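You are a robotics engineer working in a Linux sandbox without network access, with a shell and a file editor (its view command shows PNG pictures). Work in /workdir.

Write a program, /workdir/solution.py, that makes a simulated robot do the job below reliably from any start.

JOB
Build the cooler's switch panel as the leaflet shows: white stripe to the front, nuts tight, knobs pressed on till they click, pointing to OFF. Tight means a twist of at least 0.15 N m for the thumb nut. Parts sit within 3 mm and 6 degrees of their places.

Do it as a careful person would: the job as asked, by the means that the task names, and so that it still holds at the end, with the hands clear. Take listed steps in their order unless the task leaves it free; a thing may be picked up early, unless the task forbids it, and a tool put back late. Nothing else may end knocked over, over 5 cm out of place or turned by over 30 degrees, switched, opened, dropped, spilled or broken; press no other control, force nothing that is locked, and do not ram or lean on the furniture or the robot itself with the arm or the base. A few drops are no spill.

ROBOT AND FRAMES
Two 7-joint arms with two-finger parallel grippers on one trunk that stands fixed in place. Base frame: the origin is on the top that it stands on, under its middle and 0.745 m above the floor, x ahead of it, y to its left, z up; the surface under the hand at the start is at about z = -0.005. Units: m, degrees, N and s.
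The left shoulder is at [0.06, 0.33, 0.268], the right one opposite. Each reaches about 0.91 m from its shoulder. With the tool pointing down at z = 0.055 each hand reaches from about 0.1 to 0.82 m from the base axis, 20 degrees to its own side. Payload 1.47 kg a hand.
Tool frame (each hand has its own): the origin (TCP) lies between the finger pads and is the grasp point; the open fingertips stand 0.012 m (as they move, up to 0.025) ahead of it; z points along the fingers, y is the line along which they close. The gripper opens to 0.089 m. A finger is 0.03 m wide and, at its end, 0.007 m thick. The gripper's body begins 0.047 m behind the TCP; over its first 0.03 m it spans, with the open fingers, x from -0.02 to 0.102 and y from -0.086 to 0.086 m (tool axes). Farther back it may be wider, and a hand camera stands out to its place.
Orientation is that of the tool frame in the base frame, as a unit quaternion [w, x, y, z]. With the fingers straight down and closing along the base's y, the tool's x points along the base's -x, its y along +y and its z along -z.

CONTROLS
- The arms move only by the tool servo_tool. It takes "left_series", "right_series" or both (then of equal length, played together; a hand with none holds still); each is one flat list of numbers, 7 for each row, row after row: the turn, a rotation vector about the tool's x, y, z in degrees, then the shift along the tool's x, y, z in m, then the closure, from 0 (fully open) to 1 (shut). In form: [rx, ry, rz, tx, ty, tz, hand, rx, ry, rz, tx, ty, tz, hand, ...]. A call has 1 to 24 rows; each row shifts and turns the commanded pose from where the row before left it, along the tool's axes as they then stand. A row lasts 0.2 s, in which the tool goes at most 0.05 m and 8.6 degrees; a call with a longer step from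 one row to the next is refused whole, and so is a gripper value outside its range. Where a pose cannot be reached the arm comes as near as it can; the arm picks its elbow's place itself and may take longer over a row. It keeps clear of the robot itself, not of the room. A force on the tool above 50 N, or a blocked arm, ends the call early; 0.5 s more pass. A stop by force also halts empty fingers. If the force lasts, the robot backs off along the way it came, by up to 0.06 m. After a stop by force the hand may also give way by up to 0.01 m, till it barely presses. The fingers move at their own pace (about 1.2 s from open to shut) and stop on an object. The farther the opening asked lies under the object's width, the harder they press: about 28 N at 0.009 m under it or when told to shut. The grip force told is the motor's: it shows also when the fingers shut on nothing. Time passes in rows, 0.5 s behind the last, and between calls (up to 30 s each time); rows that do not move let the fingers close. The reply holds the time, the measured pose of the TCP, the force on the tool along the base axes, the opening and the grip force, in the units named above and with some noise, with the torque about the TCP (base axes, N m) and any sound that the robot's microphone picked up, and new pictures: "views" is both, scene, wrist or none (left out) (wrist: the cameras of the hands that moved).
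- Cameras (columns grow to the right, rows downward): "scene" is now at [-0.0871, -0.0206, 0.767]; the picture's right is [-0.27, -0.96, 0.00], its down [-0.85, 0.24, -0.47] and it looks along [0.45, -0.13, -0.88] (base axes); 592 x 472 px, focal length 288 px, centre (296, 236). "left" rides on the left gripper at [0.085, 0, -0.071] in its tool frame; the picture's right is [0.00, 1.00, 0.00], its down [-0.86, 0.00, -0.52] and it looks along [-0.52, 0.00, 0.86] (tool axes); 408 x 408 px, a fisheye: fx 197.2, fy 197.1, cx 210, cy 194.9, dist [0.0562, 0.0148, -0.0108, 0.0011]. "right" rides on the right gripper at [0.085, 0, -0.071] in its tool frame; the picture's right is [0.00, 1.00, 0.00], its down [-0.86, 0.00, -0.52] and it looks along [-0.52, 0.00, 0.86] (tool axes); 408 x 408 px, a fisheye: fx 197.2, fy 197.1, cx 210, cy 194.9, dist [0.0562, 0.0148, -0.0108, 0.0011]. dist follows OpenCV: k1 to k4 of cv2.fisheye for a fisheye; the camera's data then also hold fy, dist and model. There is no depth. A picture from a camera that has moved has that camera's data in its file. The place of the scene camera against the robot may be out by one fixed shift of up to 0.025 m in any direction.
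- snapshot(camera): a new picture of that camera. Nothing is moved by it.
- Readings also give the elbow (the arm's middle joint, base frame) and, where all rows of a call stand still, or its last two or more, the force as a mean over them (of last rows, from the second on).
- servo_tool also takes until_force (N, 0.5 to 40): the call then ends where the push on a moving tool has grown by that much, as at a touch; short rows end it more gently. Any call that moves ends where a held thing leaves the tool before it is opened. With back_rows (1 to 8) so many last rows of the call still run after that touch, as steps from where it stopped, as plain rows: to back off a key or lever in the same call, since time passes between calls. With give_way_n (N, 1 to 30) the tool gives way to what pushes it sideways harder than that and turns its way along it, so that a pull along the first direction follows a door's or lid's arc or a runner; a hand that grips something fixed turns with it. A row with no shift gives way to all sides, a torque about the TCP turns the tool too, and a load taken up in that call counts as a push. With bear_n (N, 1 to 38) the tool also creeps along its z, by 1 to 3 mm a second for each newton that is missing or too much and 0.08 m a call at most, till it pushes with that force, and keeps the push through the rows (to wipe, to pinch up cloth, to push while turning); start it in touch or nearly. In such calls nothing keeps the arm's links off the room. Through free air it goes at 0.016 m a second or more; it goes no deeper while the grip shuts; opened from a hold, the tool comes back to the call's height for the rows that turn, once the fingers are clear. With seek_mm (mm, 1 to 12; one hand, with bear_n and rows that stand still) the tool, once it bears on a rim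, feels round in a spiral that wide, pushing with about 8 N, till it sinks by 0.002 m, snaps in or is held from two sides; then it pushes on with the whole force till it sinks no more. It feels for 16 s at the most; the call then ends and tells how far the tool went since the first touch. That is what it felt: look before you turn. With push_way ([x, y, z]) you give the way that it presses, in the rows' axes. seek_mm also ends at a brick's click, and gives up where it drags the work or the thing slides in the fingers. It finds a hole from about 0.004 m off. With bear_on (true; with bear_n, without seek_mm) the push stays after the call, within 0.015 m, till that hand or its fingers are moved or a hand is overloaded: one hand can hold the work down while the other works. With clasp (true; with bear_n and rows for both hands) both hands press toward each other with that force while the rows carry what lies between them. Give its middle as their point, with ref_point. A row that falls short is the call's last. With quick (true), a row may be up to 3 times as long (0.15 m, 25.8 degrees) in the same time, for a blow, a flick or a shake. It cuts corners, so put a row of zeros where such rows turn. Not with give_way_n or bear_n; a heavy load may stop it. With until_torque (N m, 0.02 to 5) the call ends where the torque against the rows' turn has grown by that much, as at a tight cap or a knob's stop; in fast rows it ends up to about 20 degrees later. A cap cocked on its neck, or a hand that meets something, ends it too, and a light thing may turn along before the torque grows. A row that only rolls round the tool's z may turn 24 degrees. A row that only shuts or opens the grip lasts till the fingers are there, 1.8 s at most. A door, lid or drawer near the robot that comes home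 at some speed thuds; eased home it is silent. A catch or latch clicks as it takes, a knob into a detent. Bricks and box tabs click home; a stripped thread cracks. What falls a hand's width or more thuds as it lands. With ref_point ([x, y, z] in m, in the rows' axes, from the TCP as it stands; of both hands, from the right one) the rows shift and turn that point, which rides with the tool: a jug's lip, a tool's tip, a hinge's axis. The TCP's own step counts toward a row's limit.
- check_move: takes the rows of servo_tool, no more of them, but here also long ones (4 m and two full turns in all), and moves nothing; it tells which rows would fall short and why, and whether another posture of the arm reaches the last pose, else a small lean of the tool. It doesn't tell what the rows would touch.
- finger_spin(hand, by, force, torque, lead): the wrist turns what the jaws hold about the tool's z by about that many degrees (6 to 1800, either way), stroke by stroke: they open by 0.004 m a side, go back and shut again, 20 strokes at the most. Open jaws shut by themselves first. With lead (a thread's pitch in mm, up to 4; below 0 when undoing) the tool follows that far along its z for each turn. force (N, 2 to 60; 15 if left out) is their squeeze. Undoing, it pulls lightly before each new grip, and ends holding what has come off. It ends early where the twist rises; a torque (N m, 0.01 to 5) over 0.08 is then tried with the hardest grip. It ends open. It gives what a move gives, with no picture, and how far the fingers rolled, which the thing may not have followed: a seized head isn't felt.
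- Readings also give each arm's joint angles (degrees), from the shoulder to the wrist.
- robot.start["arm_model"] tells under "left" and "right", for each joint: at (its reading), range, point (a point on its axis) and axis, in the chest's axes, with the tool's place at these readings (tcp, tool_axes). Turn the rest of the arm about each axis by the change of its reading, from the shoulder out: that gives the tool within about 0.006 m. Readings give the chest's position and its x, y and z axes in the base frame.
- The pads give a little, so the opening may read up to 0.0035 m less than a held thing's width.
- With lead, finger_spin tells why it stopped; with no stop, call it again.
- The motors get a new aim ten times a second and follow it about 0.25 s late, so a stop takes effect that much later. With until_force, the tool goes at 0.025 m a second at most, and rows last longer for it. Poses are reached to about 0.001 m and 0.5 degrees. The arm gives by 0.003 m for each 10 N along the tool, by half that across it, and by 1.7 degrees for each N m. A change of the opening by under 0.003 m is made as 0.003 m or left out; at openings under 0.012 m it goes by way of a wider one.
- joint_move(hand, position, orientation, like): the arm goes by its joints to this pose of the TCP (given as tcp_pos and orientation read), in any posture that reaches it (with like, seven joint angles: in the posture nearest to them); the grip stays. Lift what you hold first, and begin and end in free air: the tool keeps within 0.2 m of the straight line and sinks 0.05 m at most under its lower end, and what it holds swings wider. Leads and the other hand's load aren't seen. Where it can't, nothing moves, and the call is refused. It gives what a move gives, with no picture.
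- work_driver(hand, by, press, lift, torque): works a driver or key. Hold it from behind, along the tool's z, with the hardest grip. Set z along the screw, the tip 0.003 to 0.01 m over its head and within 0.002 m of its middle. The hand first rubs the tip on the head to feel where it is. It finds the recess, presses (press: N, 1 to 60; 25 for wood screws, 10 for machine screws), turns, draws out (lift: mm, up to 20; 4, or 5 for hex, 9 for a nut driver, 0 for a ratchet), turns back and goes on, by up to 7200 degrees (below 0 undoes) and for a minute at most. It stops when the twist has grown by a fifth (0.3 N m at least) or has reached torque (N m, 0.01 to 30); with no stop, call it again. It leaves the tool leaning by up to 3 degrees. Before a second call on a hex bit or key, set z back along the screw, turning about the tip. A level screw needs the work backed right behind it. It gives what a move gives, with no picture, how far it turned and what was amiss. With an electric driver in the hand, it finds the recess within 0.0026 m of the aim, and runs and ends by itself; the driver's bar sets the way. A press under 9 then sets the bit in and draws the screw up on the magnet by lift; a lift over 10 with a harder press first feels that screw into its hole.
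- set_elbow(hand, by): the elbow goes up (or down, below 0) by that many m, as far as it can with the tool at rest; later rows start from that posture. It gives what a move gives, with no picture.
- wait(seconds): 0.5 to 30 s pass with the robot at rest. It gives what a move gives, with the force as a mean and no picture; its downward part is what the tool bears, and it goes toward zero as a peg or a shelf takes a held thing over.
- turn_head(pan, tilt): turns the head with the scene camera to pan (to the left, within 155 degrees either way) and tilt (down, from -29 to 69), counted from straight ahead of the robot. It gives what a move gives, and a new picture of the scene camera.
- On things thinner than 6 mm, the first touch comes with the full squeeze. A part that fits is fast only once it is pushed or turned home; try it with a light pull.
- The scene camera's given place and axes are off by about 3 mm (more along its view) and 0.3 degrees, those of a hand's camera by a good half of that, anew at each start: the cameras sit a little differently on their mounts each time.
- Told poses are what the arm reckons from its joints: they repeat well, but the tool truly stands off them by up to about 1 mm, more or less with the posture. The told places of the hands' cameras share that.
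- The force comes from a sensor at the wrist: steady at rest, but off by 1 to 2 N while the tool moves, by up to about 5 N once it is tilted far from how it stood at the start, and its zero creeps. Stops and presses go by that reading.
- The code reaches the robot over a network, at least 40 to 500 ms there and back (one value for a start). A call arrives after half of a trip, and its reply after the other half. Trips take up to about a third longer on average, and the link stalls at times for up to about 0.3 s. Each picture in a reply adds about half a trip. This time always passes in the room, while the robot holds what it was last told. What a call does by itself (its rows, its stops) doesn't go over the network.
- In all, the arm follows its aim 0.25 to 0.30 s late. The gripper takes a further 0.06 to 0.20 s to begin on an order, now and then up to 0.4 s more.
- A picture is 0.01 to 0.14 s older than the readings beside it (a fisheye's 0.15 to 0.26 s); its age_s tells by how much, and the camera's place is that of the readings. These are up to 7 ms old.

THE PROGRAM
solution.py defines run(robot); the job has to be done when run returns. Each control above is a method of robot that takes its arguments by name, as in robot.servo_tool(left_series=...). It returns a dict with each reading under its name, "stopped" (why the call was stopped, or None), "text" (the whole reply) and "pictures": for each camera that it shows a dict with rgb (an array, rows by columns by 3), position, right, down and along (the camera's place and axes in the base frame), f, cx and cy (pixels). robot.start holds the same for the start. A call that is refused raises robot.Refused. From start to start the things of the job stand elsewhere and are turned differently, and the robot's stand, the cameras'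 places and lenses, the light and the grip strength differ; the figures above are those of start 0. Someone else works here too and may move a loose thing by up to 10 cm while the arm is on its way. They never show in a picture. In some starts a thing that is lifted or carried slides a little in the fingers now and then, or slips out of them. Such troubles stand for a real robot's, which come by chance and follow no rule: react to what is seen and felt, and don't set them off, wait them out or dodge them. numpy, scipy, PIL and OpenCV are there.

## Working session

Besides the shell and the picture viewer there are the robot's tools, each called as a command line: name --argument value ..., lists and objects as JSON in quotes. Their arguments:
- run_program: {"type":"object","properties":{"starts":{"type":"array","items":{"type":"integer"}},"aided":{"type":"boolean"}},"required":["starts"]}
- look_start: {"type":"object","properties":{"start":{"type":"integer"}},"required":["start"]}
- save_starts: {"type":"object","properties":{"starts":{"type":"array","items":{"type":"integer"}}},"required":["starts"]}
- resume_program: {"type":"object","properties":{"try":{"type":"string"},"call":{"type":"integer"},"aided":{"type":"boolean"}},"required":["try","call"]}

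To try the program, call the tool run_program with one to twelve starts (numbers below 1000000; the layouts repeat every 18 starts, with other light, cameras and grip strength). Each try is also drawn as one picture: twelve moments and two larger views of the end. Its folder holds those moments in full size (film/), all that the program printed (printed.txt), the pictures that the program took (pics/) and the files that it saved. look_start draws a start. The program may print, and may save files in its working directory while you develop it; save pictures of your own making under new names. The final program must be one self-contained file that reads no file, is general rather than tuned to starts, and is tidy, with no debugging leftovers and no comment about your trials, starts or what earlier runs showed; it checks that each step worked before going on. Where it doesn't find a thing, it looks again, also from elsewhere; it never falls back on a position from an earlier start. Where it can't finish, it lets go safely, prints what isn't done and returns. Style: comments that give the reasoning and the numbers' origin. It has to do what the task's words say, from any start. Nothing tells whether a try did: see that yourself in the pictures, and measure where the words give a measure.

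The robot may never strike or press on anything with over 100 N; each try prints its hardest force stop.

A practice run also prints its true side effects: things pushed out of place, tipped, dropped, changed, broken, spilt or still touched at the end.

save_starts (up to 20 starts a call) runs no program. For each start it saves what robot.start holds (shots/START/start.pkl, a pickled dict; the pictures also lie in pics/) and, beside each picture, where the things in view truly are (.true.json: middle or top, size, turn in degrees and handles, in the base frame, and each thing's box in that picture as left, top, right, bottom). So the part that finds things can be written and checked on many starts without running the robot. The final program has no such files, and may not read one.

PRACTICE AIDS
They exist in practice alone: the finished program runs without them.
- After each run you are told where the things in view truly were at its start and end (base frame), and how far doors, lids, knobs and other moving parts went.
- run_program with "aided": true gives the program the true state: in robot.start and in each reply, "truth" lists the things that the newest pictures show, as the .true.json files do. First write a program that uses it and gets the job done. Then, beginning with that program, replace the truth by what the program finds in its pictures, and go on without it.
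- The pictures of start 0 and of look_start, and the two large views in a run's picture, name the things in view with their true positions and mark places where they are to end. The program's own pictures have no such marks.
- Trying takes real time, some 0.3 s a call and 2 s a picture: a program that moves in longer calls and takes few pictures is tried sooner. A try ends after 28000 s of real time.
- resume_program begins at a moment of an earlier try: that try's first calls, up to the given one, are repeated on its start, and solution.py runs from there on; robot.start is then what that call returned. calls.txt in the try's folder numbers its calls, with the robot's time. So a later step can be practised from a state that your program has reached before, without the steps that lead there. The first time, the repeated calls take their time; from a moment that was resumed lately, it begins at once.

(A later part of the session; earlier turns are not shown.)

```bash
cd /workdir && cat src/d_vision.py
```

```text
# ----------------------------------------------------------------------------
# Pictures
# ----------------------------------------------------------------------------

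def camera_of(picture):
    axes = np.c_[picture['right'], picture['down'], picture['along']]
    return pose(picture['position'], Rotation.from_matrix(axes).as_matrix())


def sample(image, uv):
    uv = np.asarray(uv, np.float32)
    return cv2.remap(image, uv[..., 0], uv[..., 1], cv2.INTER_CUBIC, borderMode=cv2.BORDER_REPLICATE)


class View:
    """One picture, with its camera's pose and with what stood in its way at the time."""

    def __init__(self, picture, told, arm, screens=(), neighbours=(), centres=np.zeros((0, 3)), radii=np.zeros(0)):
        self.picture, self.told, self.arm = picture, told, arm
        self.screens, self.neighbours, self.centres, self.radii = screens, neighbours, centres, radii
        self._rgb = None

    @property
    def rgb(self):
        if self._rgb is None:
            self._rgb = cv2.GaussianBlur(np.asarray(self.picture['rgb'], np.float32), (0, 0), 0.6)
        return self._rgb

    @property
    def camera(self):
        return self.told @ self.arm.lens_error if self.arm else self.told

    @property
    def eye(self):
        return self.camera[:3, 3]

    def pixels(self, local):
        """Pixels of points that are given in the camera's own frame."""
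        p = self.picture
        radius = norm(local[..., :2]) + 1e-12
        if p.get('model') == 'fisheye':
            angle = np.minimum(np.arctan2(radius, local[..., 2]), 1.5)
            scale = angle * np.polyval([*p['dist'][::-1], 1], angle ** 2) / radius
        else:
            scale = 1 / np.maximum(local[..., 2], 1e-3)
        # The told centre counts from the first pixel's corner, OpenCV from its middle.
        return local[..., :2] * scale[..., None] * [p['f'], p.get('fy', p['f'])] + [p['cx'] - 0.5, p['cy'] - 0.5]

    def project(self, points):
        return self.pixels(apply(inverse(self.camera), points))

    def around(self, subject):
        """The low things that may stand before or behind a shape, the subject."""
        return [thing for thing in self.neighbours
                if subject not in (None, STUD, SHAFT, thing.shape) and thing.pose is not None]

    def backdrop(self, points, subject):
        """The colour labels along the rays through some points, if the subject were not there."""
        labels, nearest = np.zeros(len(points), int), np.full(len(points), np.inf)
        for thing in self.around(subject):
            label, share = thing.cast(self.eye, points)
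            labels, nearest = np.where(share < nearest, label, labels), np.minimum(share, nearest)
        return labels

    def frames(self, points):
        """Whether points fall within the picture."""
        uv, size = self.project(points), np.array(np.shape(self.picture['rgb'])[1::-1])
        ok = ((uv > 4) & (uv < size - 5)).all(-1)
        if self.arm:
            # The fisheye's corners are black and the gripper fills its lowest quarter.
            ok &= (norm(uv - size / 2) < 205) & (uv[..., 1] < self.picture['cy'] + 100)
        return ok

    def shows(self, points, subject=None, grow=1.5 * MM):
        """Whether points, which may be those of a subject, are in plain view."""
        ok, eye = self.frames(points), self.eye
        for screen in (*self.screens, *self.around(subject)):
            if screen.pose is not None and screen.shape is not subject:
                ok[ok] = screen.cast(eye, points[ok], grow)[1] >= 1
        rays, balls = points[ok] - eye, self.centres - eye
        along = np.clip(unit(rays) @ balls.T, 0, None)
        ok[ok] = ~((norm(balls) ** 2 - along ** 2 < (self.radii + grow) ** 2) & (along < norm(rays)[:, None])).any(1)
        return ok

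    def colours_near(self, point, subject):
        """The bare bench's usual colour within 0.1 m of a point, and each label's tint as it looks there."""
        around = point + np.mgrid[-0.1:0.1:16j, -0.1:0.1:16j, 0:1].reshape(3, -1).T
        label = np.where(self.shows(around, subject), self.backdrop(around, subject), -1)
        rgb = sample(self.rgb, self.project(around)[None])[0]
        bench, tints = np.maximum(np.median(rgb[label == 0] if (label == 0).any() else rgb, 0), 1), TINTS.copy()
        for k in np.flatnonzero(np.bincount(label[label > 0]) >= 8):
            tints[k] = tint(np.median(rgb[label == k], 0), bench)
        return bench, tints


# ----------------------------------------------------------------------------
# Finding: pictures are laid together into a chart of the bench from above
# ----------------------------------------------------------------------------

def tint(rgb, bench):
    """Colours against the bench's, as lightness and two hues.  Shade only changes the first."""
    r, g, b = np.moveaxis(np.log((np.maximum(rgb, 0) / bench + 0.2) / 1.2), -1, 0)
    return np.stack([(r + g + b) / 3, r - g, (r + g) / 2 - b], -1).astype(np.float32)


TINTS = tint(PALETTE, PALETTE[0])


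def blurred(image, width):
    return cv2.GaussianBlur(np.asarray(image, np.float32), (0, 0), width)


class Chart:
    """A level slice through the things on the bench, in which all views agree on them."""
    CELL = 3 * MM

    def __init__(self, views, height, centre=(0.3, 0.0), span=(0.66, 1.08)):
        rows, columns = (2 * np.array(span) / (4 * self.CELL)).astype(int)
        self.corner = np.array([centre[0] - span[0], centre[1] - span[1], height])
        size = (4 * columns, 4 * rows)
        coarse = self.points(np.stack(np.mgrid[:rows, :columns], -1) * 4 + 1.5)
        total, self.weight = np.zeros((*size[::-1], 3), np.float32), np.full(size[::-1], 1e-9, np.float32)
        for view in views:
            shown = view.shows(coarse.reshape(-1, 3), grow=8 * MM).reshape(rows, columns)
            if shown.sum() < 30:
                continue
            sharpness = shown * (view.picture['f'] * (view.eye[2] - height) / norm(coarse - view.eye) ** 2) ** 2
            rgb = sample(view.rgb, cv2.resize(view.project(coarse), size))
            tints = tint(rgb, cv2.resize(self.bench_colour(rgb[2::4, 2::4], sharpness), size))
            weight = cv2.resize(sharpness, size, interpolation=cv2.INTER_NEAREST)
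            total += tints * weight[..., None]
            self.weight += weight
        self.tints = total / self.weight[..., None]

    @staticmethod
    def bench_colour(rgb, weight):
        """The bare bench's colour all over one view: the commonest colour, with its soft shadows."""
        logs = np.log(np.maximum(rgb, 0) + 10)

        def like(colour):
            off = logs - colour
            return (np.abs(off.mean(-1)) < 0.25) & (np.ptp(off, axis=-1) < 0.09) & (weight > 0)

        seen = logs[weight > 0]
        bare = max((like(c) for c in seen[::len(seen) // 25]), key=lambda mask: weight[mask].sum())
        usual = np.median(rgb[bare], 0)
        bare = like(np.log(usual + 10))[..., None] * np.ones(3)
        return (blurred(rgb * bare, 2.5) + 0.01 * usual) / (blurred(bare, 2.5) + 0.01) + 1e-3

    def points(self, cells):
        return self.corner + np.insert(np.asarray(cells, float), 2, 0, -1) * self.CELL

    def read(self, layer, points):
        cells = np.rint((points - self.corner)[..., :2] / self.CELL).astype(int)
        cells = np.clip(cells, 0, np.array(self.weight.shape) - 1)
        return layer[cells[..., 0], cells[..., 1]]

    def likeness(self, shape, yaw=0.0, rim=3):
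        """For each cell, how like the shape with a rim of bare bench it looks there (1 at best)."""
        n = int(norm(np.maximum(-shape.low, shape.high)[:2]) / self.CELL) + rim + 1
        grid = (self.points(np.stack(np.mgrid[-n:n + 1, -n:n + 1], -1)) - self.corner) @ turn(2, yaw)
        inside = ((grid >= shape.low) & (grid <= shape.high)).all(-1)
        label = np.zeros(inside.shape, int)
        label[inside] = shape.cast(20 * UP, grid[inside])[0]
        window = cv2.dilate(np.float32(label > 0), cv2.getStructuringElement(cv2.MORPH_ELLIPSE, (2 * rim + 1,) * 2))
        window = (window / window.sum())[..., None]
        pattern = blurred(TINTS[label], 0.8)
        mean = (pattern * window).sum((0, 1))

        def slide(image, kernel):
            return sum(cv2.filter2D(image[..., c], -1, kernel[..., c], borderType=cv2.BORDER_CONSTANT)
                       for c in range(kernel.shape[-1]))

        # Lin's concordance: 0 on any plain surface, and 1 only where the colours themselves agree.
        shared, plain = slide(self.tints, window * pattern), slide(self.tints, window * mean)
        power = slide((self.tints ** 2).sum(-1, keepdims=True), window) + (window * pattern ** 2).sum()
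        return 2 * (shared - plain) / (power - 2 * plain)

    def find(self, shape, yaws, where=True, rim=3):
        """The likeness and the pose of a shape where it fits best."""
        found = []
        for yaw in yaws:
            _, best, _, cell = cv2.minMaxLoc(self.likeness(shape, yaw, rim) * where)
            found.append((best, pose(self.points(cell[::-1]), yaw=yaw)))
        return max(found, key=first)


# ----------------------------------------------------------------------------
# Measuring: fit a shape's outline to the edges in one or more pictures
# ----------------------------------------------------------------------------

def borders(view, shape, at):
    """Outline points where one colour meets another: points, pixels, normals, both labels."""
    eye = apply(inverse(at), view.eye)
    points, tangents = shape.outline(eye)
    pixel = norm(points - eye)[:, None] / view.picture['f']
    across = unit(np.cross(tangents, points - eye)) * pixel
    # Both colours have to be over a pixel wide, or blur would merge two edges.
    probes = np.concatenate([points + s * across for s in (-1.2, -0.1, 0.1, 1.2)])
    label = shape.lit(eye, probes, at[2, :3])[0]
    label[label == 0] = view.backdrop(apply(at, probes[label == 0]), shape)
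    label = label.reshape(4, -1)
    keep = (label[0] == label[1]) & (label[1] != label[2]) & (label[2] == label[3])
    keep &= (label != LABELS.index('any')).all(0)
    keep[keep] = view.shows(apply(at, points[keep]), shape)
    points, tangents, across = points[keep], tangents[keep], across[keep]
    uv, ahead, beside = view.project(apply(at, np.array([points, points + tangents * 1e-4, points + across])))
    normal = unit(ahead - uv)[:, ::-1] * [1, -1]
    normal *= np.sign(((beside - uv) * normal).sum(1))[:, None]
    return points, uv, normal, label[1, keep], label[2, keep]


def contrast(step, before, after):
    """How strongly colour steps (points x samples x 3) go the way their labels promise."""
    promised = PALETTE[after] - PALETTE[before]
    signed = np.einsum('nkc,nc->nk', step, unit(promised))
    # Between like colours the light decides which side is brighter.
    return np.where(norm(promised)[:, None] > 60, signed, np.abs(step.sum(-1)) / np.sqrt(3))


def match(view, shape, at, reach):
    """Seeks each border point's edge within reach pixels: points, normals, pixels, weights."""
    points, uv, normal, before, after = borders(view, shape, at)
    if not len(points):
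        return points, normal, uv, np.zeros(0)
    offsets = np.arange(-reach - 1, reach + 1.01, 0.5)
    profile = sample(view.rgb, uv[:, None] + offsets[:, None] * normal[:, None])
    slope = contrast(profile[:, 2:] - profile[:, :-2], before, after)
    left, mid, right = slope[:, :-2], slope[:, 1:-1], slope[:, 2:]
    peak = (mid >= left) & (mid > right) & (mid > 0)
    best = (peak * mid * np.exp(-(offsets[2:-2] / reach) ** 2)).argmax(1)
    left, mid, right, peak = (a[np.arange(len(best)), best] for a in (left, mid, right, peak))
    found = offsets[2:-2][best] + peak * 0.25 * (left - right) / np.minimum(left - 2 * mid + right, -1e-6)
    # Grain gives slopes of about 3 grey levels a pixel.
    weight = peak * np.clip((mid - 3) / 9, 0, 1)
    return points, normal, uv + found[:, None] * normal, weight


def misfit(view, matched, at, camera=None):
    points, normal, found, _ = matched
    local = apply(inverse(view.camera if camera is None else camera) @ at, points)
    return ((view.pixels(local) - found) * normal).sum(1)


def solve(residual, weight, spread, width):
    """One robust Gauss-Newton step; spread is each unknown's prior scatter (0 keeps it fixed)."""
    spread = np.asarray(spread, float)
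    x, free = np.zeros(len(spread)), np.flatnonzero(spread)
    r0 = residual(x)
    slope = np.stack([(residual(1e-5 * np.eye(len(x))[i]) - r0) / 1e-5 for i in free], 1)
    for _ in range(5):
        weighted = slope.T * weight / (1 + ((r0 + slope @ x[free]) / width) ** 2) ** 2
        x[free] = -np.linalg.solve(weighted @ slope + np.diag(spread[free] ** -2), weighted @ r0)
    return x


ON_BENCH = (0.01, 0.01, 0, 0, 0, 0.3)
LEVEL = (0.01, 0.01, 0.01, 0, 0, 0.3)
FREE = (0.01, 0.01, 0.01, 0.2, 0.2, 0.2)


def refine(views, shape, at, spread=ON_BENCH, reaches=(5, 3, 2, 2)):
    """The pose near at that fits best, and the share of the outline that is found there."""
    quality = 0.0
    for reach in reaches:
        matched = [match(v, shape, at, reach) for v in views]
        weight = np.concatenate([m[3] for m in matched])
        if weight.sum() < 6:
            return at, 0.0

        def residual(x):
            return np.concatenate([misfit(v, m, nudged(at, x)) for v, m in zip(views, matched)])

        x = solve(residual, weight, spread, reach / 2)
        quality = np.mean(np.sqrt(weight) * (np.abs(residual(x)) < 0.9))
        at = nudged(at, x)
    return at, quality


def find_leaflet(views, chassis):
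    """The leaflet's pose: the place behind the chassis where its outline lies on the most edges."""
    u = np.linspace(0.04, 0.96, 12)[:, None]
    corners = np.array([[x, 0, z] for x, z in ((-0.21, 0), (0.21, 0), (0.21, LEAFLET.high[2]), (-0.21, LEAFLET.high[2]))])
    rim = np.concatenate([a + u * (b - a) for a, b in zip(corners, np.roll(corners, -1, 0))])
    inward = np.repeat([UP, [-1, 0, 0], -UP, [1, 0, 0]], len(u), 0) * 8 * MM
    places = apply(chassis, np.mgrid[-0.25:0.25:0.01, 0.1:0.34:0.01, 0:1].reshape(3, -1).T)
    found = []
    for yaw in yaw_of(chassis) + np.arange(-18, 18.1, 3):
        frame = pose(yaw=yaw) @ LEAFLET_LEAN
        score = 0
        for view in views:
            inner, outer = (sample(view.rgb, view.project(places[:, None] + apply(frame, rim + s * inward))) for s in (1, -1))
            # The median along each side leaves out a hand that hangs before it.
            step = np.median(np.log((np.abs(inner) + 20) / (np.abs(outer) + 20)).reshape(len(places), 4, -1, 3), 2)
            score = score + np.minimum(norm(step), 0.25).sum(1)
        found += [(score[i], shifted(frame, places[i])) for i in np.argsort(-score)[:3]]
    found.sort(key=lambda f: -f[0])
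    return max((refine(views, LEAFLET_FACE, at, reaches=(6, 4, 3, 2)) for _, at in found[:6]), key=lambda f: f[1])


def calibrate(views, arms, shape, at):
    """Finds how each hand camera really sits on its mount, and with that where the thing is.

    Views of the thing from all sides tell how a camera is turned, its own fingers tell where it is.
    """
    own = [View(dict(arm.picture, rgb=np.mean([v.picture['rgb'] for v in views if v.arm is arm], 0)), arm.mount, arm)
           for arm in arms]
    for reach in (8, 5, 3, 2, 1.5):
        near = [match(v, PADS, np.eye(4), reach) for v in own]
        far = [match(v, shape, at, min(reach, 3)) for v in views]

        def residual(x):
            lens = {arm: nudged(arm.lens_error, step) for arm, step in zip(arms, x[6:].reshape(-1, 6))}
            places = [np.eye(4)] * len(own) + [nudged(at, x[:6])] * len(views)
            return np.concatenate([misfit(v, m, p, v.told @ lens[v.arm]) for v, m, p in zip(own + views, near + far, places)])

        weight = np.concatenate([3 * m[3] for m in near] + [m[3] for m in far])
        x = solve(residual, weight, LEVEL + (0.002, 0.002, 0.002, 0.003, 0.003, 0.003) * len(arms), reach / 2)
        at = nudged(at, x[:6])
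        for arm, step in zip(arms, x[6:].reshape(-1, 6)):
            arm.lens_error = nudged(arm.lens_error, step)
    note('lens', *[np.r_[a.lens_error[:3, 3] * 1000, cv2.Rodrigues(a.lens_error[:3, :3])[0].ravel() * 57.3].round(2) for a in arms], at)  #D
    return at


def sketch(view, shape, at, points):
    """What rays through some points would meet of a shape on the bare bench: labels, places, tints."""
    eye, back = view.eye, inverse(at)
    label, share = shape.lit(apply(back, eye), apply(back, points), at[2, :3])
    bare = label == 0
    floor = apply(at, shape.rims()[0])[:, 2].min() + 2 * MM
    share[bare] = (eye[2] - floor) / np.maximum(eye[2] - points[bare, 2], MM)
    ends, tints = eye + (points - eye) * share[:, None], TINTS[label]
    # A thing shades the bench around its foot.
    tints[bare, 0] = -0.25 * np.exp(-shape.distance(apply(back, ends[bare])) / 0.012)
    return label, ends, tints


def aim(views, shape, poses, span):
    """Shifts each of some poses at one place to where it explains the colours best: gains, poses."""
    cell, inner = shape.size / 12, 18
    outer = inner + int(span / cell) + 1
    steps = np.stack(np.mgrid[-outer:outer + 1, -outer:outer + 1, 0:1], -1)[:, :, 0] * cell
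    grid = apply(poses[0], shape.middle) + steps
    core = grid[outer - inner:outer + inner + 1, outer - inner:outer + inner + 1]
    gains = np.zeros((len(poses), *[2 * (outer - inner) + 1] * 2))
    for view in views:
        bench, usual = view.colours_near(grid[outer, outer], shape)
        seen = tint(sample(view.rgb, view.project(grid)), bench)
        behind = usual[view.backdrop(grid.reshape(-1, 3), shape)].reshape(grid.shape)
        # The gain is the drop in squared error.  Gloss and blur leave the colours at about 0.7 of their strength.
        layers = np.dstack([2 * seen, np.full(grid.shape[:2], -0.7), ((0.7 * behind - 2 * seen) * behind).sum(-1)])
        layers *= view.shows(grid.reshape(-1, 3), shape).reshape(*grid.shape[:2], 1)
        for gain, at in zip(gains, poses):
            label, _, tints = sketch(view, shape, at, core.reshape(-1, 3))
            patterns = np.c_[tints, (tints ** 2).sum(1), label > 0].reshape(*core.shape[:2], 5)
            gain += sum(cv2.matchTemplate(np.float32(layers[..., k]), np.float32(patterns[..., k]), cv2.TM_CCORR)
                        for k in range(5))
    shifts = steps[inner:-inner, inner:-inner].reshape(-1, 3)
    return gains.max((1, 2)), [shifted(at, shifts[gain.argmax()]) for gain, at in zip(gains, poses)]


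def aim_by_edges(views, shape, poses, span):
    """Like aim, for a shape without a colour of its own: the gain is the contrast along its outline."""
    shifts = np.mgrid[-span:span:1.5 * MM, -span:span:1.5 * MM, 0:1].reshape(3, -1).T
    middle, gains = apply(poses[0], shape.middle), np.zeros((len(poses), len(shifts)))
    for view, (gain, at) in itertools.product(views, zip(gains, poses)):
        _, uv, normal, before, after = borders(view, shape, at)
        if len(uv):
            moved = uv[:, None] + view.project(middle + shifts) - view.project(middle)
            step = sample(view.rgb, moved + normal[:, None]) - sample(view.rgb, moved - normal[:, None])
            # Grain makes steps of 4 grey levels.  A few strong edges must not outweigh many faint ones.
            gain += np.sqrt(np.clip(contrast(step, before, after) - 4, 0, 20)).sum(0)
    return gains.max(1), [shifted(at, shifts[gain.argmax()]) for gain, at in zip(gains, poses)]


def colours_about(view, shape, at, points):
    """Labels, promised tints, the backdrop's labels and seen colours along rays through points of a shape's frame."""
    label, ends, tints = sketch(view, shape, at, apply(at, points))
    # The ground is taken 3 mm higher, or what the shape lies on would count as hiding it.
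    shown, behind = view.shows(ends + np.outer(label == 0, 3 * MM * UP), shape), view.backdrop(ends, shape)
    return label[shown] % len(LABELS), tints[shown], behind[shown], sample(view.rgb, view.project(ends)[None])[0][shown]


def surroundings(shape):
    """Points scattered through the shape's box and 12 mm around it."""
    rim = np.array([12, 12, 0]) * MM
    return np.random.default_rng(0).uniform(shape.low - rim, shape.high + rim, (500, 3))


def resemblance(views, shape, at):
    """How well the shape at a pose explains what the views show beyond the backdrop (1 at best)."""
    samples = []
    for view in views:
        label, promised, behind, rgb = colours_about(view, shape, at, surroundings(shape))
        bare = label == 0
        if min(bare.sum(), (~bare).sum()) > 8:
            bench, usual = view.colours_near(apply(at, shape.middle), shape)
            seen, promised = tint(rgb, bench) - usual[behind], promised - usual[behind] * ~bare[:, None]
            # The hand's own shadow darkens a thing and its surroundings alike.
            seen[:, 0] -= np.clip(np.median((seen - promised)[bare, 0]), -0.15, 0.15)
            samples.append((seen, promised, np.where(bare, 1 - bare.mean(), bare.mean())))
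    if not samples:
        return 0.0
    a, b, w = map(np.concatenate, zip(*samples))
    plain = (w @ a) @ (w @ b) / w.sum()
    return 2 * (w @ (a * b).sum(1) - plain) / (w @ (a * a + b * b).sum(1) - 2 * plain)


def greyness(views, shape, at):
    """The share of a shape's pixels that are neither coloured nor black.  A few far ones don't convince."""
    grey, total = 0.0, 40.0
    for view in views:
        label, promised, _, rgb = colours_about(view, shape, at, surroundings(shape))
        off = (tint(rgb, view.colours_near(apply(at, shape.middle), shape)[0]) - promised)[label > 0]
        scale = view.picture['f'] / norm(view.eye - at[:3, 3]) * MM
        grey += scale ** 2 * np.sum((off[:, 0] > -0.45) & (norm(off[:, 1:]) < 0.11))
        total += scale ** 2 * len(off)
    return grey / total


def coloured_mark(colour, otherwise, views, shape, at):
    """Roughly how many pixels say that the shape's solids of one colour are where the pose puts them.

    Pixels that show the colour that would be there otherwise count against; hidden ones don't count.
    """
    k, total = np.flatnonzero(shape.label == LABELS.index(colour)), 0.0
    spread = np.random.default_rng(0).uniform(-0.7, 0.7, (40, 1, 3))
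    points = (shape.centre[k] + spread * shape.half[k]).reshape(-1, 3)
    plain = LABELS.index(otherwise)
    promised = tint(PALETTE[shape.label[k[0]]], PALETTE[plain])
    way = promised * [0.3, 1, 1]  # Lightness counts less than hue, or a shadow would pass for brass.
    for view in views:
        label, _, _, rgb = colours_about(view, shape, at, np.concatenate([points, surroundings(shape)]))
        if (label == plain).sum() > 10:
            found = tint(rgb[label == shape.label[k[0]]], np.maximum(np.median(rgb[label == plain], 0), 1))
            scale = view.picture['f'] / norm(view.eye - at[:3, 3]) * MM
            total += np.clip(found @ way / (promised @ way) - 0.2, -0.2, 1).sum() * scale ** 2
    return total


def lightness(view, points):
    return np.log(np.abs(sample(view.rgb, view.project(points))).mean(-1) + 10)


def lettering(views, shape, at):
    """Evidence that the capacitor's large print is where the pose puts it: high on its long sides."""
    total = 0.0
    for view in views:
        facing = unit(apply(inverse(at), view.eye))[0]
        band = np.moveaxis(np.mgrid[:1, -10:10.1:0.5, 12:18][:, 0], 0, -1) * MM
        band = apply(at, band + np.sign(facing) * shape.high * [1, 0, 0])
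        if abs(facing) > 0.25 and view.shows(band[::20, ::2].reshape(-1, 3), shape).all():
            # Along the band, print makes the lightness vary by a tenth, and grain by a fiftieth.
            total += abs(facing) * (lightness(view, band).std(0).mean() - 0.04)
    return total


def long_words(views, shape, at):
    """Evidence that the face plate's front is where the pose puts it.

    The white stripe is hidden from above and may be in deep shade.  Over it stand
    PUMP and SWING, which reach 12 mm to each side, where OFF at the back reaches 7.
    """
    total = 0.0
    for view, x in itertools.product(views, (-72, 72)):
        spots = [[(x + s * d, -24.5, 26) for s in (1, -1) for d in row] for row in ((9, 10.5), (20, 23))]
        spots = apply(at, np.array(spots) * MM)
        if view.shows(spots.reshape(-1, 3), shape).all():
            ends, bare = lightness(view, spots).mean(1)
            total += (ends - bare - 0.2) / norm(view.eye - spots[0, 0]) ** 2
    return total


def shows_through(view, shape, at):
    """Whether the top of a lamp or fuse holder is seen in its hole in the face plate.

    In its own colour it is at least 1.6 times as bright as the plate, and an empty hole half as bright.
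    """
    rings = apply(at, shape.high * UP + np.multiply.outer([3 * MM, 13 * MM], HEXAGON))
    top, plate = np.median(sample(view.rgb, view.project(rings)), 1)[:, PALETTE[shape.label[0]].argmax()]
    return top > 0.85 * plate


def cradle_filled(views, shape, at):
    """Whether the capacitor's place looks bluer than the cream deck around it.

    The grey capacitor is bluer by about 0.08, or by 0 in a burnt-out picture; the bare cradle is yellower by 0.03.
    """
    hues = []
    for view in views:
        label, _, behind, rgb = colours_about(view, shape, at, surroundings(shape))
        own, deck = rgb[label > 0], rgb[(label == 0) & (behind == LABELS.index('cream'))]
        if min(len(own), len(deck)) > 20:
            hues.append(tint(np.median(own, 0), np.percentile(deck, 75, 0))[2])
    return bool(hues) and np.mean(hues) < 0.015


def pointer_error(views, shape, at):
    """Degrees by which a knob's red bar is turned against a pose: the way in which its red pixels spread."""
    grid, errors = np.mgrid[-6:6.1:0.25, 1:20.1:0.25, 17.8:18].reshape(3, -1).T * MM, []
    for view in views:
        if view.shows(apply(at, grid[::40]), shape, 0).all():
            rgb = sample(view.rgb, view.project(apply(at, grid))[None])[0]
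            red = tint(rgb, np.maximum(np.median(rgb, 0), 1))[:, 1]
            # The bar is redder than the knob by about 0.7, grain by 0.05.
            if red.max() > 0.15:
                (xx, xy), (_, yy) = np.cov(grid[:, :2].T, aweights=np.clip(red - 0.4 * red.max(), 0, None))
                errors.append(np.degrees(np.arctan2(-2 * xy, yy - xx)) / 2)
    return np.mean(errors or [0])
```

```bash
cd /workdir && cat src/e_body.py src/f_arm.py src/g_survey.py
```

```text
# ----------------------------------------------------------------------------
# The robot's body: kinematics and a coat of balls for clearance
# ----------------------------------------------------------------------------

# Steps from joint to joint with all joints at zero, worked out from arm_model.
# The left arm is the right one's mirror image.
SHOULDER = {'left': np.array([0.06, 0.33, 0.268]), 'right': np.array([0.06, -0.33, 0.268])}
SENSE = {'left': np.array([-1, 1, -1, 1, -1, 1, -1]), 'right': np.ones(7)}
STEPS = np.array([[0, 0, 0], [0, 0, 0], [0, 0, 293], [52.5, 0, 0], [-77.5, 0, 342.5], [0, 0, 0], [-76, 0, 97]]) * MM
TOOL_LENGTH = 0.1498
RANGES = np.array([[-175, 175], [-116, 118], [-175, 175], [-3, 181], [-175, 175], [-95, 178], [-175, 175]])

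# Link (7 is the tool), centre and radius in mm, laid over pictures of the arms.
BALLS = np.array([
    (0, 0, 0, -255, 62), (0, 0, 0, -200, 48), (0, 0, 0, -150, 48), (0, 0, 0, -100, 50), (0, 0, 0, -50, 52),
    (0, 0, -15, 0, 55), (0, 0, 30, 0, 55),
    (1, 0, 70, 0, 54), (1, 0, 82, 60, 40), (1, 0, 72, 125, 50), (1, 0, 30, 135, 52), (1, 0, 0, 150, 52),
    (2, 0, 0, -80, 48), (2, 20, 0, -40, 50), (2, 52, 25, 0, 52), (2, 52, -25, 0, 50),
    (3, 0, -62, 0, 46), (3, -35, -70, 55, 36), (3, -75, -58, 115, 44), (3, -77, 0, 108, 50),
    (4, 0, 0, -175, 46), (4, 0, 0, -125, 46), (4, 0, -48, -70, 38), (4, 0, -55, 0, 40),
    (5, 0, 0, 0, 45), (5, -76, 0, -22, 46), (5, -76, 0, 15, 44), (5, -76, 0, 55, 42),
    (7, 0, 0, -145, 42), (7, 0, 0, -110, 42), (7, -38, 0, -97, 24), (7, 0, 30, -70, 24), (7, 0, -30, -70, 24),
    (7, 90, 0, -86, 23), (7, 58, 0, -108, 14),
])
HAND = BALLS[BALLS[:, 0] == 7]
PILLAR = Shape(cyl('white', 64, 0, 22), cyl('white', 48, 0, 260), box('white', -105, 0, -28, 28, 15, 50))
FOOTPLATE = Shape(box('slate', -88, 78, -67, 67, -15, 0))
MAST = Shape(cyl('grey', 54, -15, 48), cyl('black', 44, 48, 85), box('black', -70, 68, -23, 23, 85, 104),
             cyl('black', 36, 88, 114, x=-78))
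POLE = Shape(box('black', -16, 16, -16, 16, 0, 660), box('black', -100, 120, -110, 110, 640, 800))
POLE_POSE = pose([0, 0, 0.1], turn(1, -14))


def finger_balls(gap):
    """Rows like those of BALLS for the fingertips with 4 mm of their way, the fingers and the knuckles."""
    g, tip = gap / 2 / MM, fingertip(gap) / MM
    half = [(x, g + y, tip, 0) for x in (-15, -7.5, 0, 7.5, 15) for y in (-4, 0, 3.5, 7)]
    half += [(x, g + 6, tip - z, 6) for x in (-10, 0, 10) for z in (24, 36)] + [(0, g * 0.6 + 36, -48, 22)]
    return np.array([(7, x, s * y, z, radius) for x, y, z, radius in half for s in (1, -1)])


def link_frames(side, joints):
    """Origins (..., 8, 3) and axes (..., 8, 3, 3) of the seven links and the tool."""
    joints = np.asarray(joints) * SENSE[side]
    origin, axes, origins, frames = SHOULDER[side], np.eye(3), [], []
    for i in range(7):
        origin = origin + axes @ STEPS[i]
        axes = axes @ turn(2 - i % 2, joints[..., i])
        origins.append(np.broadcast_to(origin, axes.shape[:-1]))
        frames.append(axes)
    origins.append(origin + axes[..., 2] * TOOL_LENGTH)
    frames.append(axes * [-1, -1, 1])
    return np.stack(origins, -2), np.stack(frames, -3)


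def tool_at(side, joints):
    origins, frames = link_frames(side, joints)
    return pose(origins[7], frames[7])


def ball_centres(side, joints, balls=BALLS):
    origins, frames = link_frames(side, joints)
    link, local = balls[:, 0].astype(int), balls[:, 1:4] * MM
    local[link < 7, 1] *= SENSE[side][0]
    return origins[..., link, :] + np.einsum('...nij,nj->...ni', frames[..., link, :, :], local)


def postures(side, tool, rolls=np.arange(-168, 169, 4.0)):
    """All joint sets that give a tool pose, solved exactly for a row of last-joint angles."""
    axes6 = (tool[:3, :3] * [-1, -1, 1]) @ turn(2, -rolls)
    wrist = tool[:3, 3] - tool[:3, 2] * TOOL_LENGTH - axes6 @ STEPS[6] - SHOULDER[side]
    upper, fore = STEPS[2] + STEPS[3], STEPS[4]

    def slope(v):
        return np.degrees(np.arctan2(v[..., 0], v[..., 2]))

    found = []
    with np.errstate(invalid='ignore'):
        cos = (norm(wrist) ** 2 - norm(upper) ** 2 - norm(fore) ** 2) / (2 * norm(upper) * norm(fore))
        q4 = np.degrees(np.arccos(cos)) + slope(upper) - slope(fore)
        in4, in6 = turn(1, -q4) @ upper + fore, np.einsum('nji,nj->ni', axes6, wrist)
        bend = np.degrees(np.arcsin(-in6[:, 1] / in4[:, 0]))
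        for q5 in (bend, 180 - bend):
            q6 = slope(np.einsum('nij,nj->ni', turn(2, -q5), in4)) - slope(in6)
            m = axes6 @ turn(1, -q6) @ turn(2, -q5) @ turn(1, -q4)
            for s in (1, -1):
                q1, q3 = np.degrees(np.arctan2([s * m[:, 1, 2], s * m[:, 2, 1]], [s * m[:, 0, 2], -s * m[:, 2, 0]]))
                found.append(np.c_[q1, s * np.degrees(np.arccos(m[:, 2, 2])), q3, q4, q5, q6, rolls])
        joints = wrap(np.concatenate(found))
    return joints[slack(joints) > 6] * SENSE[side]


def slack(joints):
    """Degrees left to the nearest joint's end."""
    return np.minimum(joints - RANGES[:, 0], RANGES[:, 1] - joints).min(-1)


def flipped(joints):
    """Whether the wrist is turned over, which brings the hand 0.15 m nearer to its pillar."""
    return joints[..., 5] < 0


def self_gap(centres):
    """Room between an arm's forearm and hand on one side and its pillar and upper arm on the other."""
    near, far = BALLS[:, 0] <= 1, BALLS[:, 0] >= 4
    between = norm(centres[..., near, None, :] - centres[..., None, far, :])
    return (between - (BALLS[near, 4, None] + BALLS[far, 4]) * MM).min((-1, -2))


def downward(yaw, pitch=0.0):
    """Tool axes with the fingers down, the camera behind them, leaning ahead by pitch."""
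    return turn(2, yaw) @ turn(1, -pitch) @ np.diag([-1.0, 1, -1])


# ----------------------------------------------------------------------------
# The room and the arms.  The robot's own controls don't see the room, so every
# posture and every way is checked here first.
# ----------------------------------------------------------------------------

class Room:
    """What is known of the surroundings."""

    def __init__(self, robot):
        self.height = -0.005  # The bench top as told, until the cameras have measured it.
        feet = [pose(at * [1, 1, 0]) for at in SHOULDER.values()]
        self.body = [*(Thing('pillar', PILLAR, at) for at in feet), Thing('mast', MAST, pose()), Thing('pole', POLE, POLE_POSE)]
        self.footplates = [Thing('footplate', FOOTPLATE, at) for at in feet]  # Parts may stand over their edges.
        self.wall, self.leaflet = Thing('wall', WALL), Thing('leaflet', LEAFLET)
        self.chassis, self.parts = Thing('chassis', CHASSIS_IN_JIG), all_parts()
        self.doing, self.mishaps = None, []  # The grasp of this step, and of each that went wrong.
        self.heard = ''  # The sounds since the last part was brought to its seat.
        self.arms = [Arm(robot, self, side) for side in SHOULDER]

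    def things(self, but=None):
        """All that lies or stands on the bench."""
        return [t for t in (self.leaflet, self.chassis, *self.parts) if t.pose is not None and t is not but]

    def gaps(self, centres, radii, but=None):
        """The room that a set of balls has to spare, with one column for each obstacle."""
        # Big balls are links, whose place the servo may shift; the fingertips go where they are told.
        margin = np.where(radii > 0.03, 0.02, np.where(radii > 0.01, 0.005, 0.001))
        columns = [centres[..., 2] - self.height - radii - margin]
        columns += [t.gap(centres, radii + margin) for t in self.things(but)]
        # The robot's own guard halts a hand 10 to 25 mm from a pillar and up to 8 mm from the pole.
        columns += [t.gap(centres, radii + {PILLAR: 0.013, POLE: 0.01, MAST: 0.007}[t.shape]) for t in self.body]
        if self.wall.pose is not None:
            columns.append(self.wall.gap(centres, radii + 0.03))
        return np.stack(columns, -1).min(-2)

    def view(self, picture, arm=None, joints=None):
        """The view of a picture just taken or, with joints, of one that arm could take from there."""
        screens = self.body + [t for t in self.things() if t is self.leaflet]
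        neighbours = [self.chassis, *self.parts, *self.footplates, *self.body[:3]]
        centres, radii, told = [], [], camera_of(picture)
        for a in self.arms:
            at = joints if a is arm and joints is not None else a.joints
            balls = BALLS[BALLS[:, 0] < 5] if a is arm else BALLS
            centres.append(ball_centres(a.side, at, balls))
            radii.append(balls[:, 4] * MM)
            screens.append(Thing('fingers', finger_shape(a.gap), a.tool if at is a.joints else tool_at(a.side, at)))
            if a.load:
                screens.append(Thing(a.load.name, a.load.shape, a.load.pose))
                neighbours.remove(a.load)
        if joints is not None:
            told = tool_at(arm.side, joints) @ arm.mount
        return View(picture, told, arm, screens, neighbours, np.concatenate(centres), np.concatenate(radii))


def rows_between(start, target, step):
    """Servo rows, without the closure, along the straight line between two poses."""
    twist = Rotation.from_matrix(start[:3, :3].T @ target[:3, :3]).as_rotvec()
    way = start[:3, :3].T @ (target[:3, 3] - start[:3, 3])
    count = int(np.ceil(max(norm(way) / step, np.degrees(norm(twist)) / 8, 0.5)))
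    return [[*np.degrees(twist / count), *Rotation.from_rotvec(-twist * i / count).apply(way / count)]
            for i in range(count)]


STILL = [0.0] * 6
OPEN = 0.089
# How far a degree of each joint moves the hand, against a degree of the first.
WEIGHTS = np.array([1, 1, 0.8, 0.8, 0.6, 0.6, 0.35])
# Joints two to six of a waiting arm: the hand 0.58 m high, out of the other's way; the
# whole arm under the shelf; the hand 0.19 m from its pillar, which lets it pass the mast.
DRAWN_UP, DUCKED, FOLDED = (-22, 0, 75, 0, 127), (-25, 0, 130, 0, 75), (-58, 0, 144, 0, 94)


class Arm:
    def __init__(self, robot, room, side):
        self.robot, self.room, self.side = robot, room, side
        self.read(robot.start)
        self.closure = 0.0
        self.picture = robot.start['pictures'][side]
        self.mount = inverse(self.tool) @ camera_of(self.picture)
        self.lens_error = np.eye(4)
        self.load, self.in_hand, self.grasp = None, None, None
        self.column = Thing('waiting arm', Shape(cyl('white', 84, 200, 850)), pose(SHOULDER[side] * [1, 1, 0]))
        self.random, self.trail = np.random.default_rng(0), []

    @property
    def other(self):
        return next(a for a in self.room.arms if a is not self)

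    def read(self, reply):
        w, x, y, z = reply[self.side + '_orientation']
        self.tool = pose(reply[self.side + '_tcp_pos'], Rotation.from_quat([x, y, z, w]).as_matrix())
        self.joints = np.array(reply[self.side + '_joint angles'])
        self.force = np.array(reply[self.side + '_wrist_force'])
        self.twist = reply[self.side + '_torque'][2]
        self.gap = reply[self.side + '_finger_gap']

    def call(self, control, **arguments):
        try:
            reply = getattr(self.robot, control)(**arguments)
        except self.robot.Refused as refusal:
            raise NoWay(f'the {self.side} arm refuses a move: {refusal}') from refusal
        self.room.heard += reply.get('heard') or ''
        for arm in self.room.arms:
            arm.read(reply)
        for arm in self.room.arms:
            part = arm.load
            if part:
                part.pose = arm.tool @ arm.in_hand
                if 'left the tool' in reply['text'] or arm.gap < arm.grasp.hold.width / (1 + part.perched) - 4 * MM:
                    arm.load = None
                    part.drop()
                    raise Slip(f'the {part.name} slipped out of the fingers')
        return reply

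    def series(self, rows):
        return {self.side + '_series': [float(v) for row in rows for v in (*row, self.closure)]}

    def servo(self, rows, **options):
        """Plays rows.  A stop is trouble unless the call asked for it."""
        for i in range(0, len(rows), 24):
            reply = self.call('servo_tool', **self.series(rows[i:i + 24]), **options)
            if reply['stopped']:
                if 'asked' not in reply['stopped'] and 'seek_mm' not in options:
                    raise Trouble(reply['stopped'])
                break
        return reply

    def can_slide(self, target):
        rows = rows_between(self.tool, target, 0.03)
        text = self.robot.check_move(**self.series(rows))['text']  #D
        if 'fall short' in text: note('SHORT', self.joints.round(), text[-260:].replace('\n', ' '))  #D
        return 'fall short' not in text  #D
        return 'fall short' not in self.robot.check_move(**self.series(rows))['text']

    def slide(self, target, step=0.02, **options):
        """A straight move.  It is checked first: after falling short, the arm would be off in all later rows."""
        if not self.can_slide(target):
            raise NoWay(f'the {self.side} hand does not reach far enough')
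        return self.servo(rows_between(self.tool, target, step), **options)

    def settle(self, target, tolerance=0.25 * MM):
        """Brings the tool over target more finely than one move does.

        The joints stick through steps under a millimetre, so each correction goes by
        way of a point 5 mm higher and a little aside, which sets them all sliding alike.
        """
        outward = unit((target[:3, 3] - SHOULDER[self.side]) * [1, 1, 0])
        detour = nudged(target, [*(5 * UP + 2 * np.cross(UP, outward)) * MM, 0, 0, 0.02])
        start = self.tool
        for _ in range(5):
            self.servo(rows_between(start, detour, 0.02) + rows_between(detour, target, 0.003))
            if norm((self.tool - target)[:2, 3]) < tolerance:
                break
            # Part of what is left is chance, and would come back reversed if all of it were corrected.
            start = shifted(self.tool, 0.4 * (target - self.tool)[:3, 3])

    def shift(self, by, step=0.02, **options):
        return self.servo(rows_between(self.tool, shifted(self.tool, by), step), **options)

    def roll(self, degrees, step=24, **options):
        count = int(abs(degrees) / step) + 1
        return self.servo([[0, 0, degrees / count, 0, 0, 0]] * count, **options)

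    def grip(self, gap):
        self.closure = float(np.clip(1 - gap / OPEN, 0, 1))
        self.servo([STILL])

    def look(self, target=None):
        """A picture from the hand, here or at target.  It lags by a quarter second, hence the rows of rest."""
        rows = [STILL] if target is None else rows_between(self.tool, target, 0.02) + [STILL] * 2
        return self.room.view(self.servo(rows, views='wrist')['pictures'][self.side], self)

    def study(self, point):
        """Views of a point from here and from as nearly straight over it as there is room.

        From straight over, errors of height and shaded sides don't shift what is seen.
        """
        here, views = self.tool, [self.look()]
        for share in (1, 0.5, 0.25):
            by = share * (point - views[0].eye) * [1, 1, 0]
            over, in_view = shifted(here, by), views[0].frames(point - by + 0.02 * HEXAGON).all()
            if in_view and self.slid_posture(self.joints, over, self.gap) is not None and self.can_slide(over):
                views.append(self.look(over))
                self.shift((here - self.tool)[:3, 3])
                break
        return views

    def spare(self, joints, gap, work=None):
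        """The room to spare in each of some postures, with one column for each obstacle.

        The part that is worked on counts neither as an obstacle nor as a load.
        """
        balls = [BALLS[9:], finger_balls(gap)]
        if self.load and not work:
            points = self.load.shape.rims()[0]
            balls.append([(7, *p, 2) for p in apply(self.in_hand, points[::len(points) // 60 + 1]) / MM])
        balls = np.concatenate(balls)
        centres, radii = ball_centres(self.side, joints, balls), balls[:, 4] * MM
        gaps = self.room.gaps(centres, radii, work or self.load)
        # The robot's own guard sets in where the balls are 16 to 22 mm apart.
        return np.c_[gaps, self.other.column.gap(centres, radii).min(-1), self_gap(ball_centres(self.side, joints)) - 0.02]

    def between(self, joints, others):
        """The least room between this arm in each of some postures and the other in any of its."""
        balls = BALLS[5:]  # The pillars stand still, and count as part of the room.
        theirs = ball_centres(self.other.side, np.atleast_2d(others), balls)
        radii = (balls[:, 4:] + np.tile(balls[:, 4], len(theirs))) * MM
        return np.array([(cdist(centres, theirs.reshape(-1, 3)) - radii).min()
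                         for centres in ball_centres(self.side, np.atleast_2d(joints), balls)])

    def plain_postures(self, count, heights, pitches=(0,)):
        """Random postures with the whole arm in one upright plane."""
        found = []
        while len(found) < count:
            place = SHOULDER[self.side] * [1, 1, 0] + [self.random.uniform(0.2, 0.55), 0, self.random.uniform(*heights)]
            joints = postures(self.side, pose(place, downward(180, self.random.choice(pitches))), np.zeros(1))
            for q in np.repeat(joints[np.abs(joints[:, 4]) < 1][:1], 4, 0):
                q[[0, 6]] = self.random.uniform(-160, 160, 2)
                found.append(q)
        return np.array(found)

    def swings(self, bend, roll, step):
        """One bend of the arm, swung all round by its first joint."""
        return np.array([[q, *bend, roll] for q in self.joints[0] + np.arange(-300, 301, step) if abs(q) < 165])

    def nearest_posture(self, tool, like):
        joints = postures(self.side, tool, np.clip(like[6] * SENSE[self.side][6] + np.arange(-30, 30.1), -168, 168))
        return joints[np.abs(joints - like).sum(1).argmin()] if len(joints) else None

    def slid_posture(self, start, tool, gap, work=None):
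        """The posture in which a short straight move from start ends, or None if it is not clear and smooth."""
        joints = self.nearest_posture(tool, start)
        if joints is None or np.abs(joints - start).max() > 45:
            return None
        return joints if self.spare(np.linspace(start, joints, 4)[1:], gap, work).min() >= 0 else None

    def route(self, goal, barred):
        """Postures that lead to goal by straight, clear joint moves (a lazily checked road map)."""
        def spare(joints):
            apart_by = self.between(joints, self.other.joints) - 0.05
            # Loose parts are 40 mm tall at most, and may have been moved since they were seen.
            aloft = link_frames(self.side, joints)[0][:, 7, 2] - self.room.height - 0.09
            return np.c_[self.spare(joints, self.gap), apart_by, aloft]

        def clear(a, b):
            way = np.linspace(a, b, int(np.abs((b - a) * WEIGHTS).max() / 3) + 3)
            gaps, (tips, axes) = spare(way), (links[:, 7] for links in link_frames(self.side, way))
            # joint_move takes a way of its own if the straight one swings 0.2 m wide or sinks 0.05 m.
            direct = cdist(tips, np.linspace(tips[0], tips[-1], 20)).min(1).max() < 0.16
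            direct &= tips[:, 2].min() > min(tips[0, 2], tips[-1, 2]) - 0.035
            # It refuses to tip a load by 35 degrees on the way.
            leans = np.degrees(np.arccos(np.clip(-axes[:, 2, 2], -1, 1)))
            direct &= not self.load or leans.max() < max(leans[0], leans[-1]) + 20
            return direct and (gaps >= np.minimum(np.minimum(gaps[0], gaps[-1]) - 0.003, 0.015)).all()

        if self.between(goal, self.other.joints)[0] < 0.015:
            raise NoWay('the arms are in each other\'s way')
        ends = np.array([self.joints, goal])
        raised = [self.nearest_posture(shifted(tool_at(self.side, q), lift * UP + aside), q)
                  for q in ends for lift in (0.03, 0.1, 0.22) for aside in (0, *0.11 * HEXAGON)]
        plain = self.plain_postures(200, (0.12, 0.5))
        plain[::2, 6] = ends[self.random.integers(2, size=len(plain[::2])), 6]
        stops = np.vstack([*(q for q in raised if q is not None), plain, np.linspace(*ends, 5)[1:-1], *self.trail[-10:],
                           self.swings(DRAWN_UP, goal[6], 30), *(self.swings(FOLDED, roll, 30) for roll in (-100, 100))])
        nodes = np.concatenate([ends, stops[spare(stops).min(1) > 0.01]])
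        # Low ways are preferred, since a part may slip out of the fingers.
        heights = link_frames(self.side, nodes)[0][:, 7, 2]
        cost = cdist(nodes * WEIGHTS, nodes * WEIGHTS) + 20 + 100 * (heights + heights[:, None])
        for a, b in barred:
            cost[np.ix_(norm(nodes - a) < 10, norm(nodes - b) < 10)] = 0
        passed = np.zeros(cost.shape, bool)
        for attempt in range(400):
            # As long moves keep failing, chains of short ones are favoured, which thread narrow passages.
            before, path = dijkstra(cost ** min(1 + attempt // 40, 4), indices=0, return_predecessors=True)[1], [1]
            if before[1] < 0:
                break
            while path[0]:
                path.insert(0, before[path[0]])
            for a, b in zip(path, path[1:]):
                passed[a, b] = passed[a, b] or clear(nodes[a], nodes[b])
                if not passed[a, b]:
                    cost[a, b] = cost[b, a] = 0
                    break
            else:
                short = [0]
                while short[-1] != 1:
                    a = short[-1]
                    short.append(next(b for b in path[::-1] if passed[a, b] or cost[a, b] and clear(nodes[a], nodes[b])))
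                return nodes[short[1:]]
        raise NoWay(f'the {self.side} arm has no clear way')

    def follow(self, goal, tolerance=0.5):
        """Moves through free air into the posture goal, while the other arm stays put."""
        barred = []
        for _ in range(4):
            if np.abs(goal - self.joints).max() < tolerance:
                return
            for joints in self.route(goal, barred):
                tool = tool_at(self.side, joints)
                x, y, z, w = Rotation.from_matrix(tool[:3, :3]).as_quat().tolist()
                try:
                    reply = self.call('joint_move', hand=self.side, position=tool[:3, 3].tolist(),
                                      orientation=[w, x, y, z], like=joints.tolist())
                except NoWay:
                    note('refused', self.side, self.joints, joints)  #D
                    barred.append((self.joints, joints))
                    break
                self.trail.append(joints)  # The way in through a narrow passage is also the way out.
                note('move', self.side, tool[:3, 3], joints.round(), 'off', np.abs(joints - self.joints).max())  #D
                if reply['stopped']:
                    raise Trouble(reply['stopped'])
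            else:
                return
        raise NoWay(f'the {self.side} arm refuses the move')

    def travel(self, goal):
        """Moves into the posture goal.  Only one arm is out at a time: the other draws up first."""
        self.other.withdraw(np.linspace(self.joints, goal, 6))
        self.follow(goal)

    def withdraw(self, others):
        """Goes to wait, swung as little as will keep clear of some postures of the other arm."""
        joints = np.concatenate([self.swings(bend, self.joints[6], 15) for bend in (DRAWN_UP, DUCKED, FOLDED)])
        joints = joints[self.spare(joints, self.gap).min(1) > 0.005]
        price = np.abs(joints[:, 0] - self.joints[0]) + joints[:, 3] + 150 * (joints[:, 0] > 105)  # That is behind the mast.
        price -= 4000 * np.minimum(self.between(joints, others[[0, -1]]), 0.08) + 2000 * self.between(joints, others).clip(0, 0.08)
        for choice in joints[np.argsort(price)[:8]]:
            with suppress(NoWay):
                return self.follow(choice, 6)


# ----------------------------------------------------------------------------
# Getting to know the bench
# ----------------------------------------------------------------------------

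def first_look(robot, room):
    """Finds the chassis and the leaflet roughly, before any arm moves."""
    picture = robot.start['pictures']['scene']
    for pan in (0, 35, -35, None):
        views = [room.view(picture)]
        chart = Chart(views, room.height + 0.008, (0.35, 0), (0.42, 0.72))
        # The robot faces the bench, so the chassis's back points more ahead than behind.
        yaw = yaw_of(chart.find(CHASSIS_IN_JIG, range(-180, 0, 5))[1])
        likeness, chassis = chart.find(CHASSIS_IN_JIG, yaw + np.arange(-3, 4))
        chassis[2, 3] = room.height
        leaflet, quality = find_leaflet(views, chassis)
        if likeness > 0.2 and quality > 0.45:
            room.chassis.pose, room.wall.pose, room.leaflet.pose = chassis, chassis, leaflet
            return
        if pan is not None:
            picture = robot.turn_head(pan=pan, tilt=62)['pictures']['scene']
    raise Trouble('the chassis and the leaflet are not to be seen')


def sweep(room, spots, views, count, heights=(0.2, 0.34), sharpness=600):
    """Adds up to count hand views, each time the one that shows most of what is still poorly seen.

    Sharpness is in pixels a metre on the bench, summed over the views as squares.
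    """
    def seen(view):
        scale = view.picture['f'] * (view.eye[2] - room.height) / norm(spots - view.eye) ** 2
        return np.minimum(view.shows(spots, grow=0.012) * (scale / sharpness) ** 2, 0.7)

    offers = []
    for arm in room.arms:
        joints = arm.plain_postures(240, heights, (0, -15, -25))
        offers += [(arm, q, seen(room.view(arm.picture, arm, q))) for q in joints[arm.spare(joints, arm.gap).min(1) > 0.03]]
    known = sum((seen(view) for view in views), np.zeros(len(spots)))
    for _ in range(count):
        gains = [np.sqrt(np.minimum(known + new, 1)).mean() - np.sqrt(np.minimum(known, 1)).mean() for *_, new in offers]
        # Past 80 degrees of its first joint an arm has to thread by the mast.
        effort = [1 + norm((q - arm.joints) * WEIGHTS) / 400 + (q[0] > 80) + (arm.tool[2, 3] > 0.5) for arm, q, _ in offers]
        best = np.argmax(np.divide(gains, effort))
        if gains[best] < 0.005:
            break
        arm, joints, _ = offers.pop(best)
        try:
            arm.travel(joints)
        except NoWay:
            note('noway', arm.side, arm.joints.round(), joints.round())  #D
            continue
        views.append(arm.look())
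        known += seen(views[-1])
        note('sweep', arm.side, gains[best], np.minimum(known, 1).mean())  #D
    return views


def on_bench(room, points, margin=0.015):
    """Whether points are over the bench, by a margin, and within a hand's reach."""
    reach = np.minimum(*[norm((points - at)[..., :2]) for at in SHOULDER.values()])
    return (BENCH.distance(apply(inverse(room.chassis.pose), points)) < -margin) & (reach < 0.85)


def bench_spots(room, centre, radius):
    """A grid over a round piece of the bench."""
    grid = np.mgrid[-1:1:25j, -1:1:25j, 0:1].reshape(3, -1).T
    spots = [*centre[:2], room.height + 0.015] + grid[norm(grid) <= 1] * radius
    return spots[on_bench(room, spots)]


def measure_bench(room, views):
    """Replaces the scene camera's rough places by those from the hands, which also give the height."""
    rough = room.chassis.pose
    chart = Chart(views, room.height + 0.008, rough[:2, 3], (0.24, 0.24))
    chassis = chart.find(CHASSIS_IN_JIG, yaw_of(rough) + np.arange(-6, 6.1, 2))[1]
    chassis[2, 3] = room.height
    room.chassis.pose, quality = refine(views, CHASSIS_IN_JIG, chassis, LEVEL, (4, 3, 2, 2))
    note('chassis', room.chassis.pose, quality)  #D
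    if quality < 0.4:
        raise Trouble('the hand cameras do not find the chassis')
    room.chassis.pose = calibrate(views, room.arms, room.chassis.shape, room.chassis.pose)
    room.chassis.shape, room.wall.pose, room.height = CHASSIS, room.chassis.pose, room.chassis.pose[2, 3]
    leaflet, room.leaflet.pose = shifted(room.leaflet.pose, (room.chassis.pose - rough)[:3, 3]), None
    room.leaflet.pose = refine(views, LEAFLET_FACE, leaflet, reaches=(8, 5, 3, 2))[0]
    note('leaflet', room.leaflet.pose, apart(leaflet, room.leaflet.pose))  #D
```

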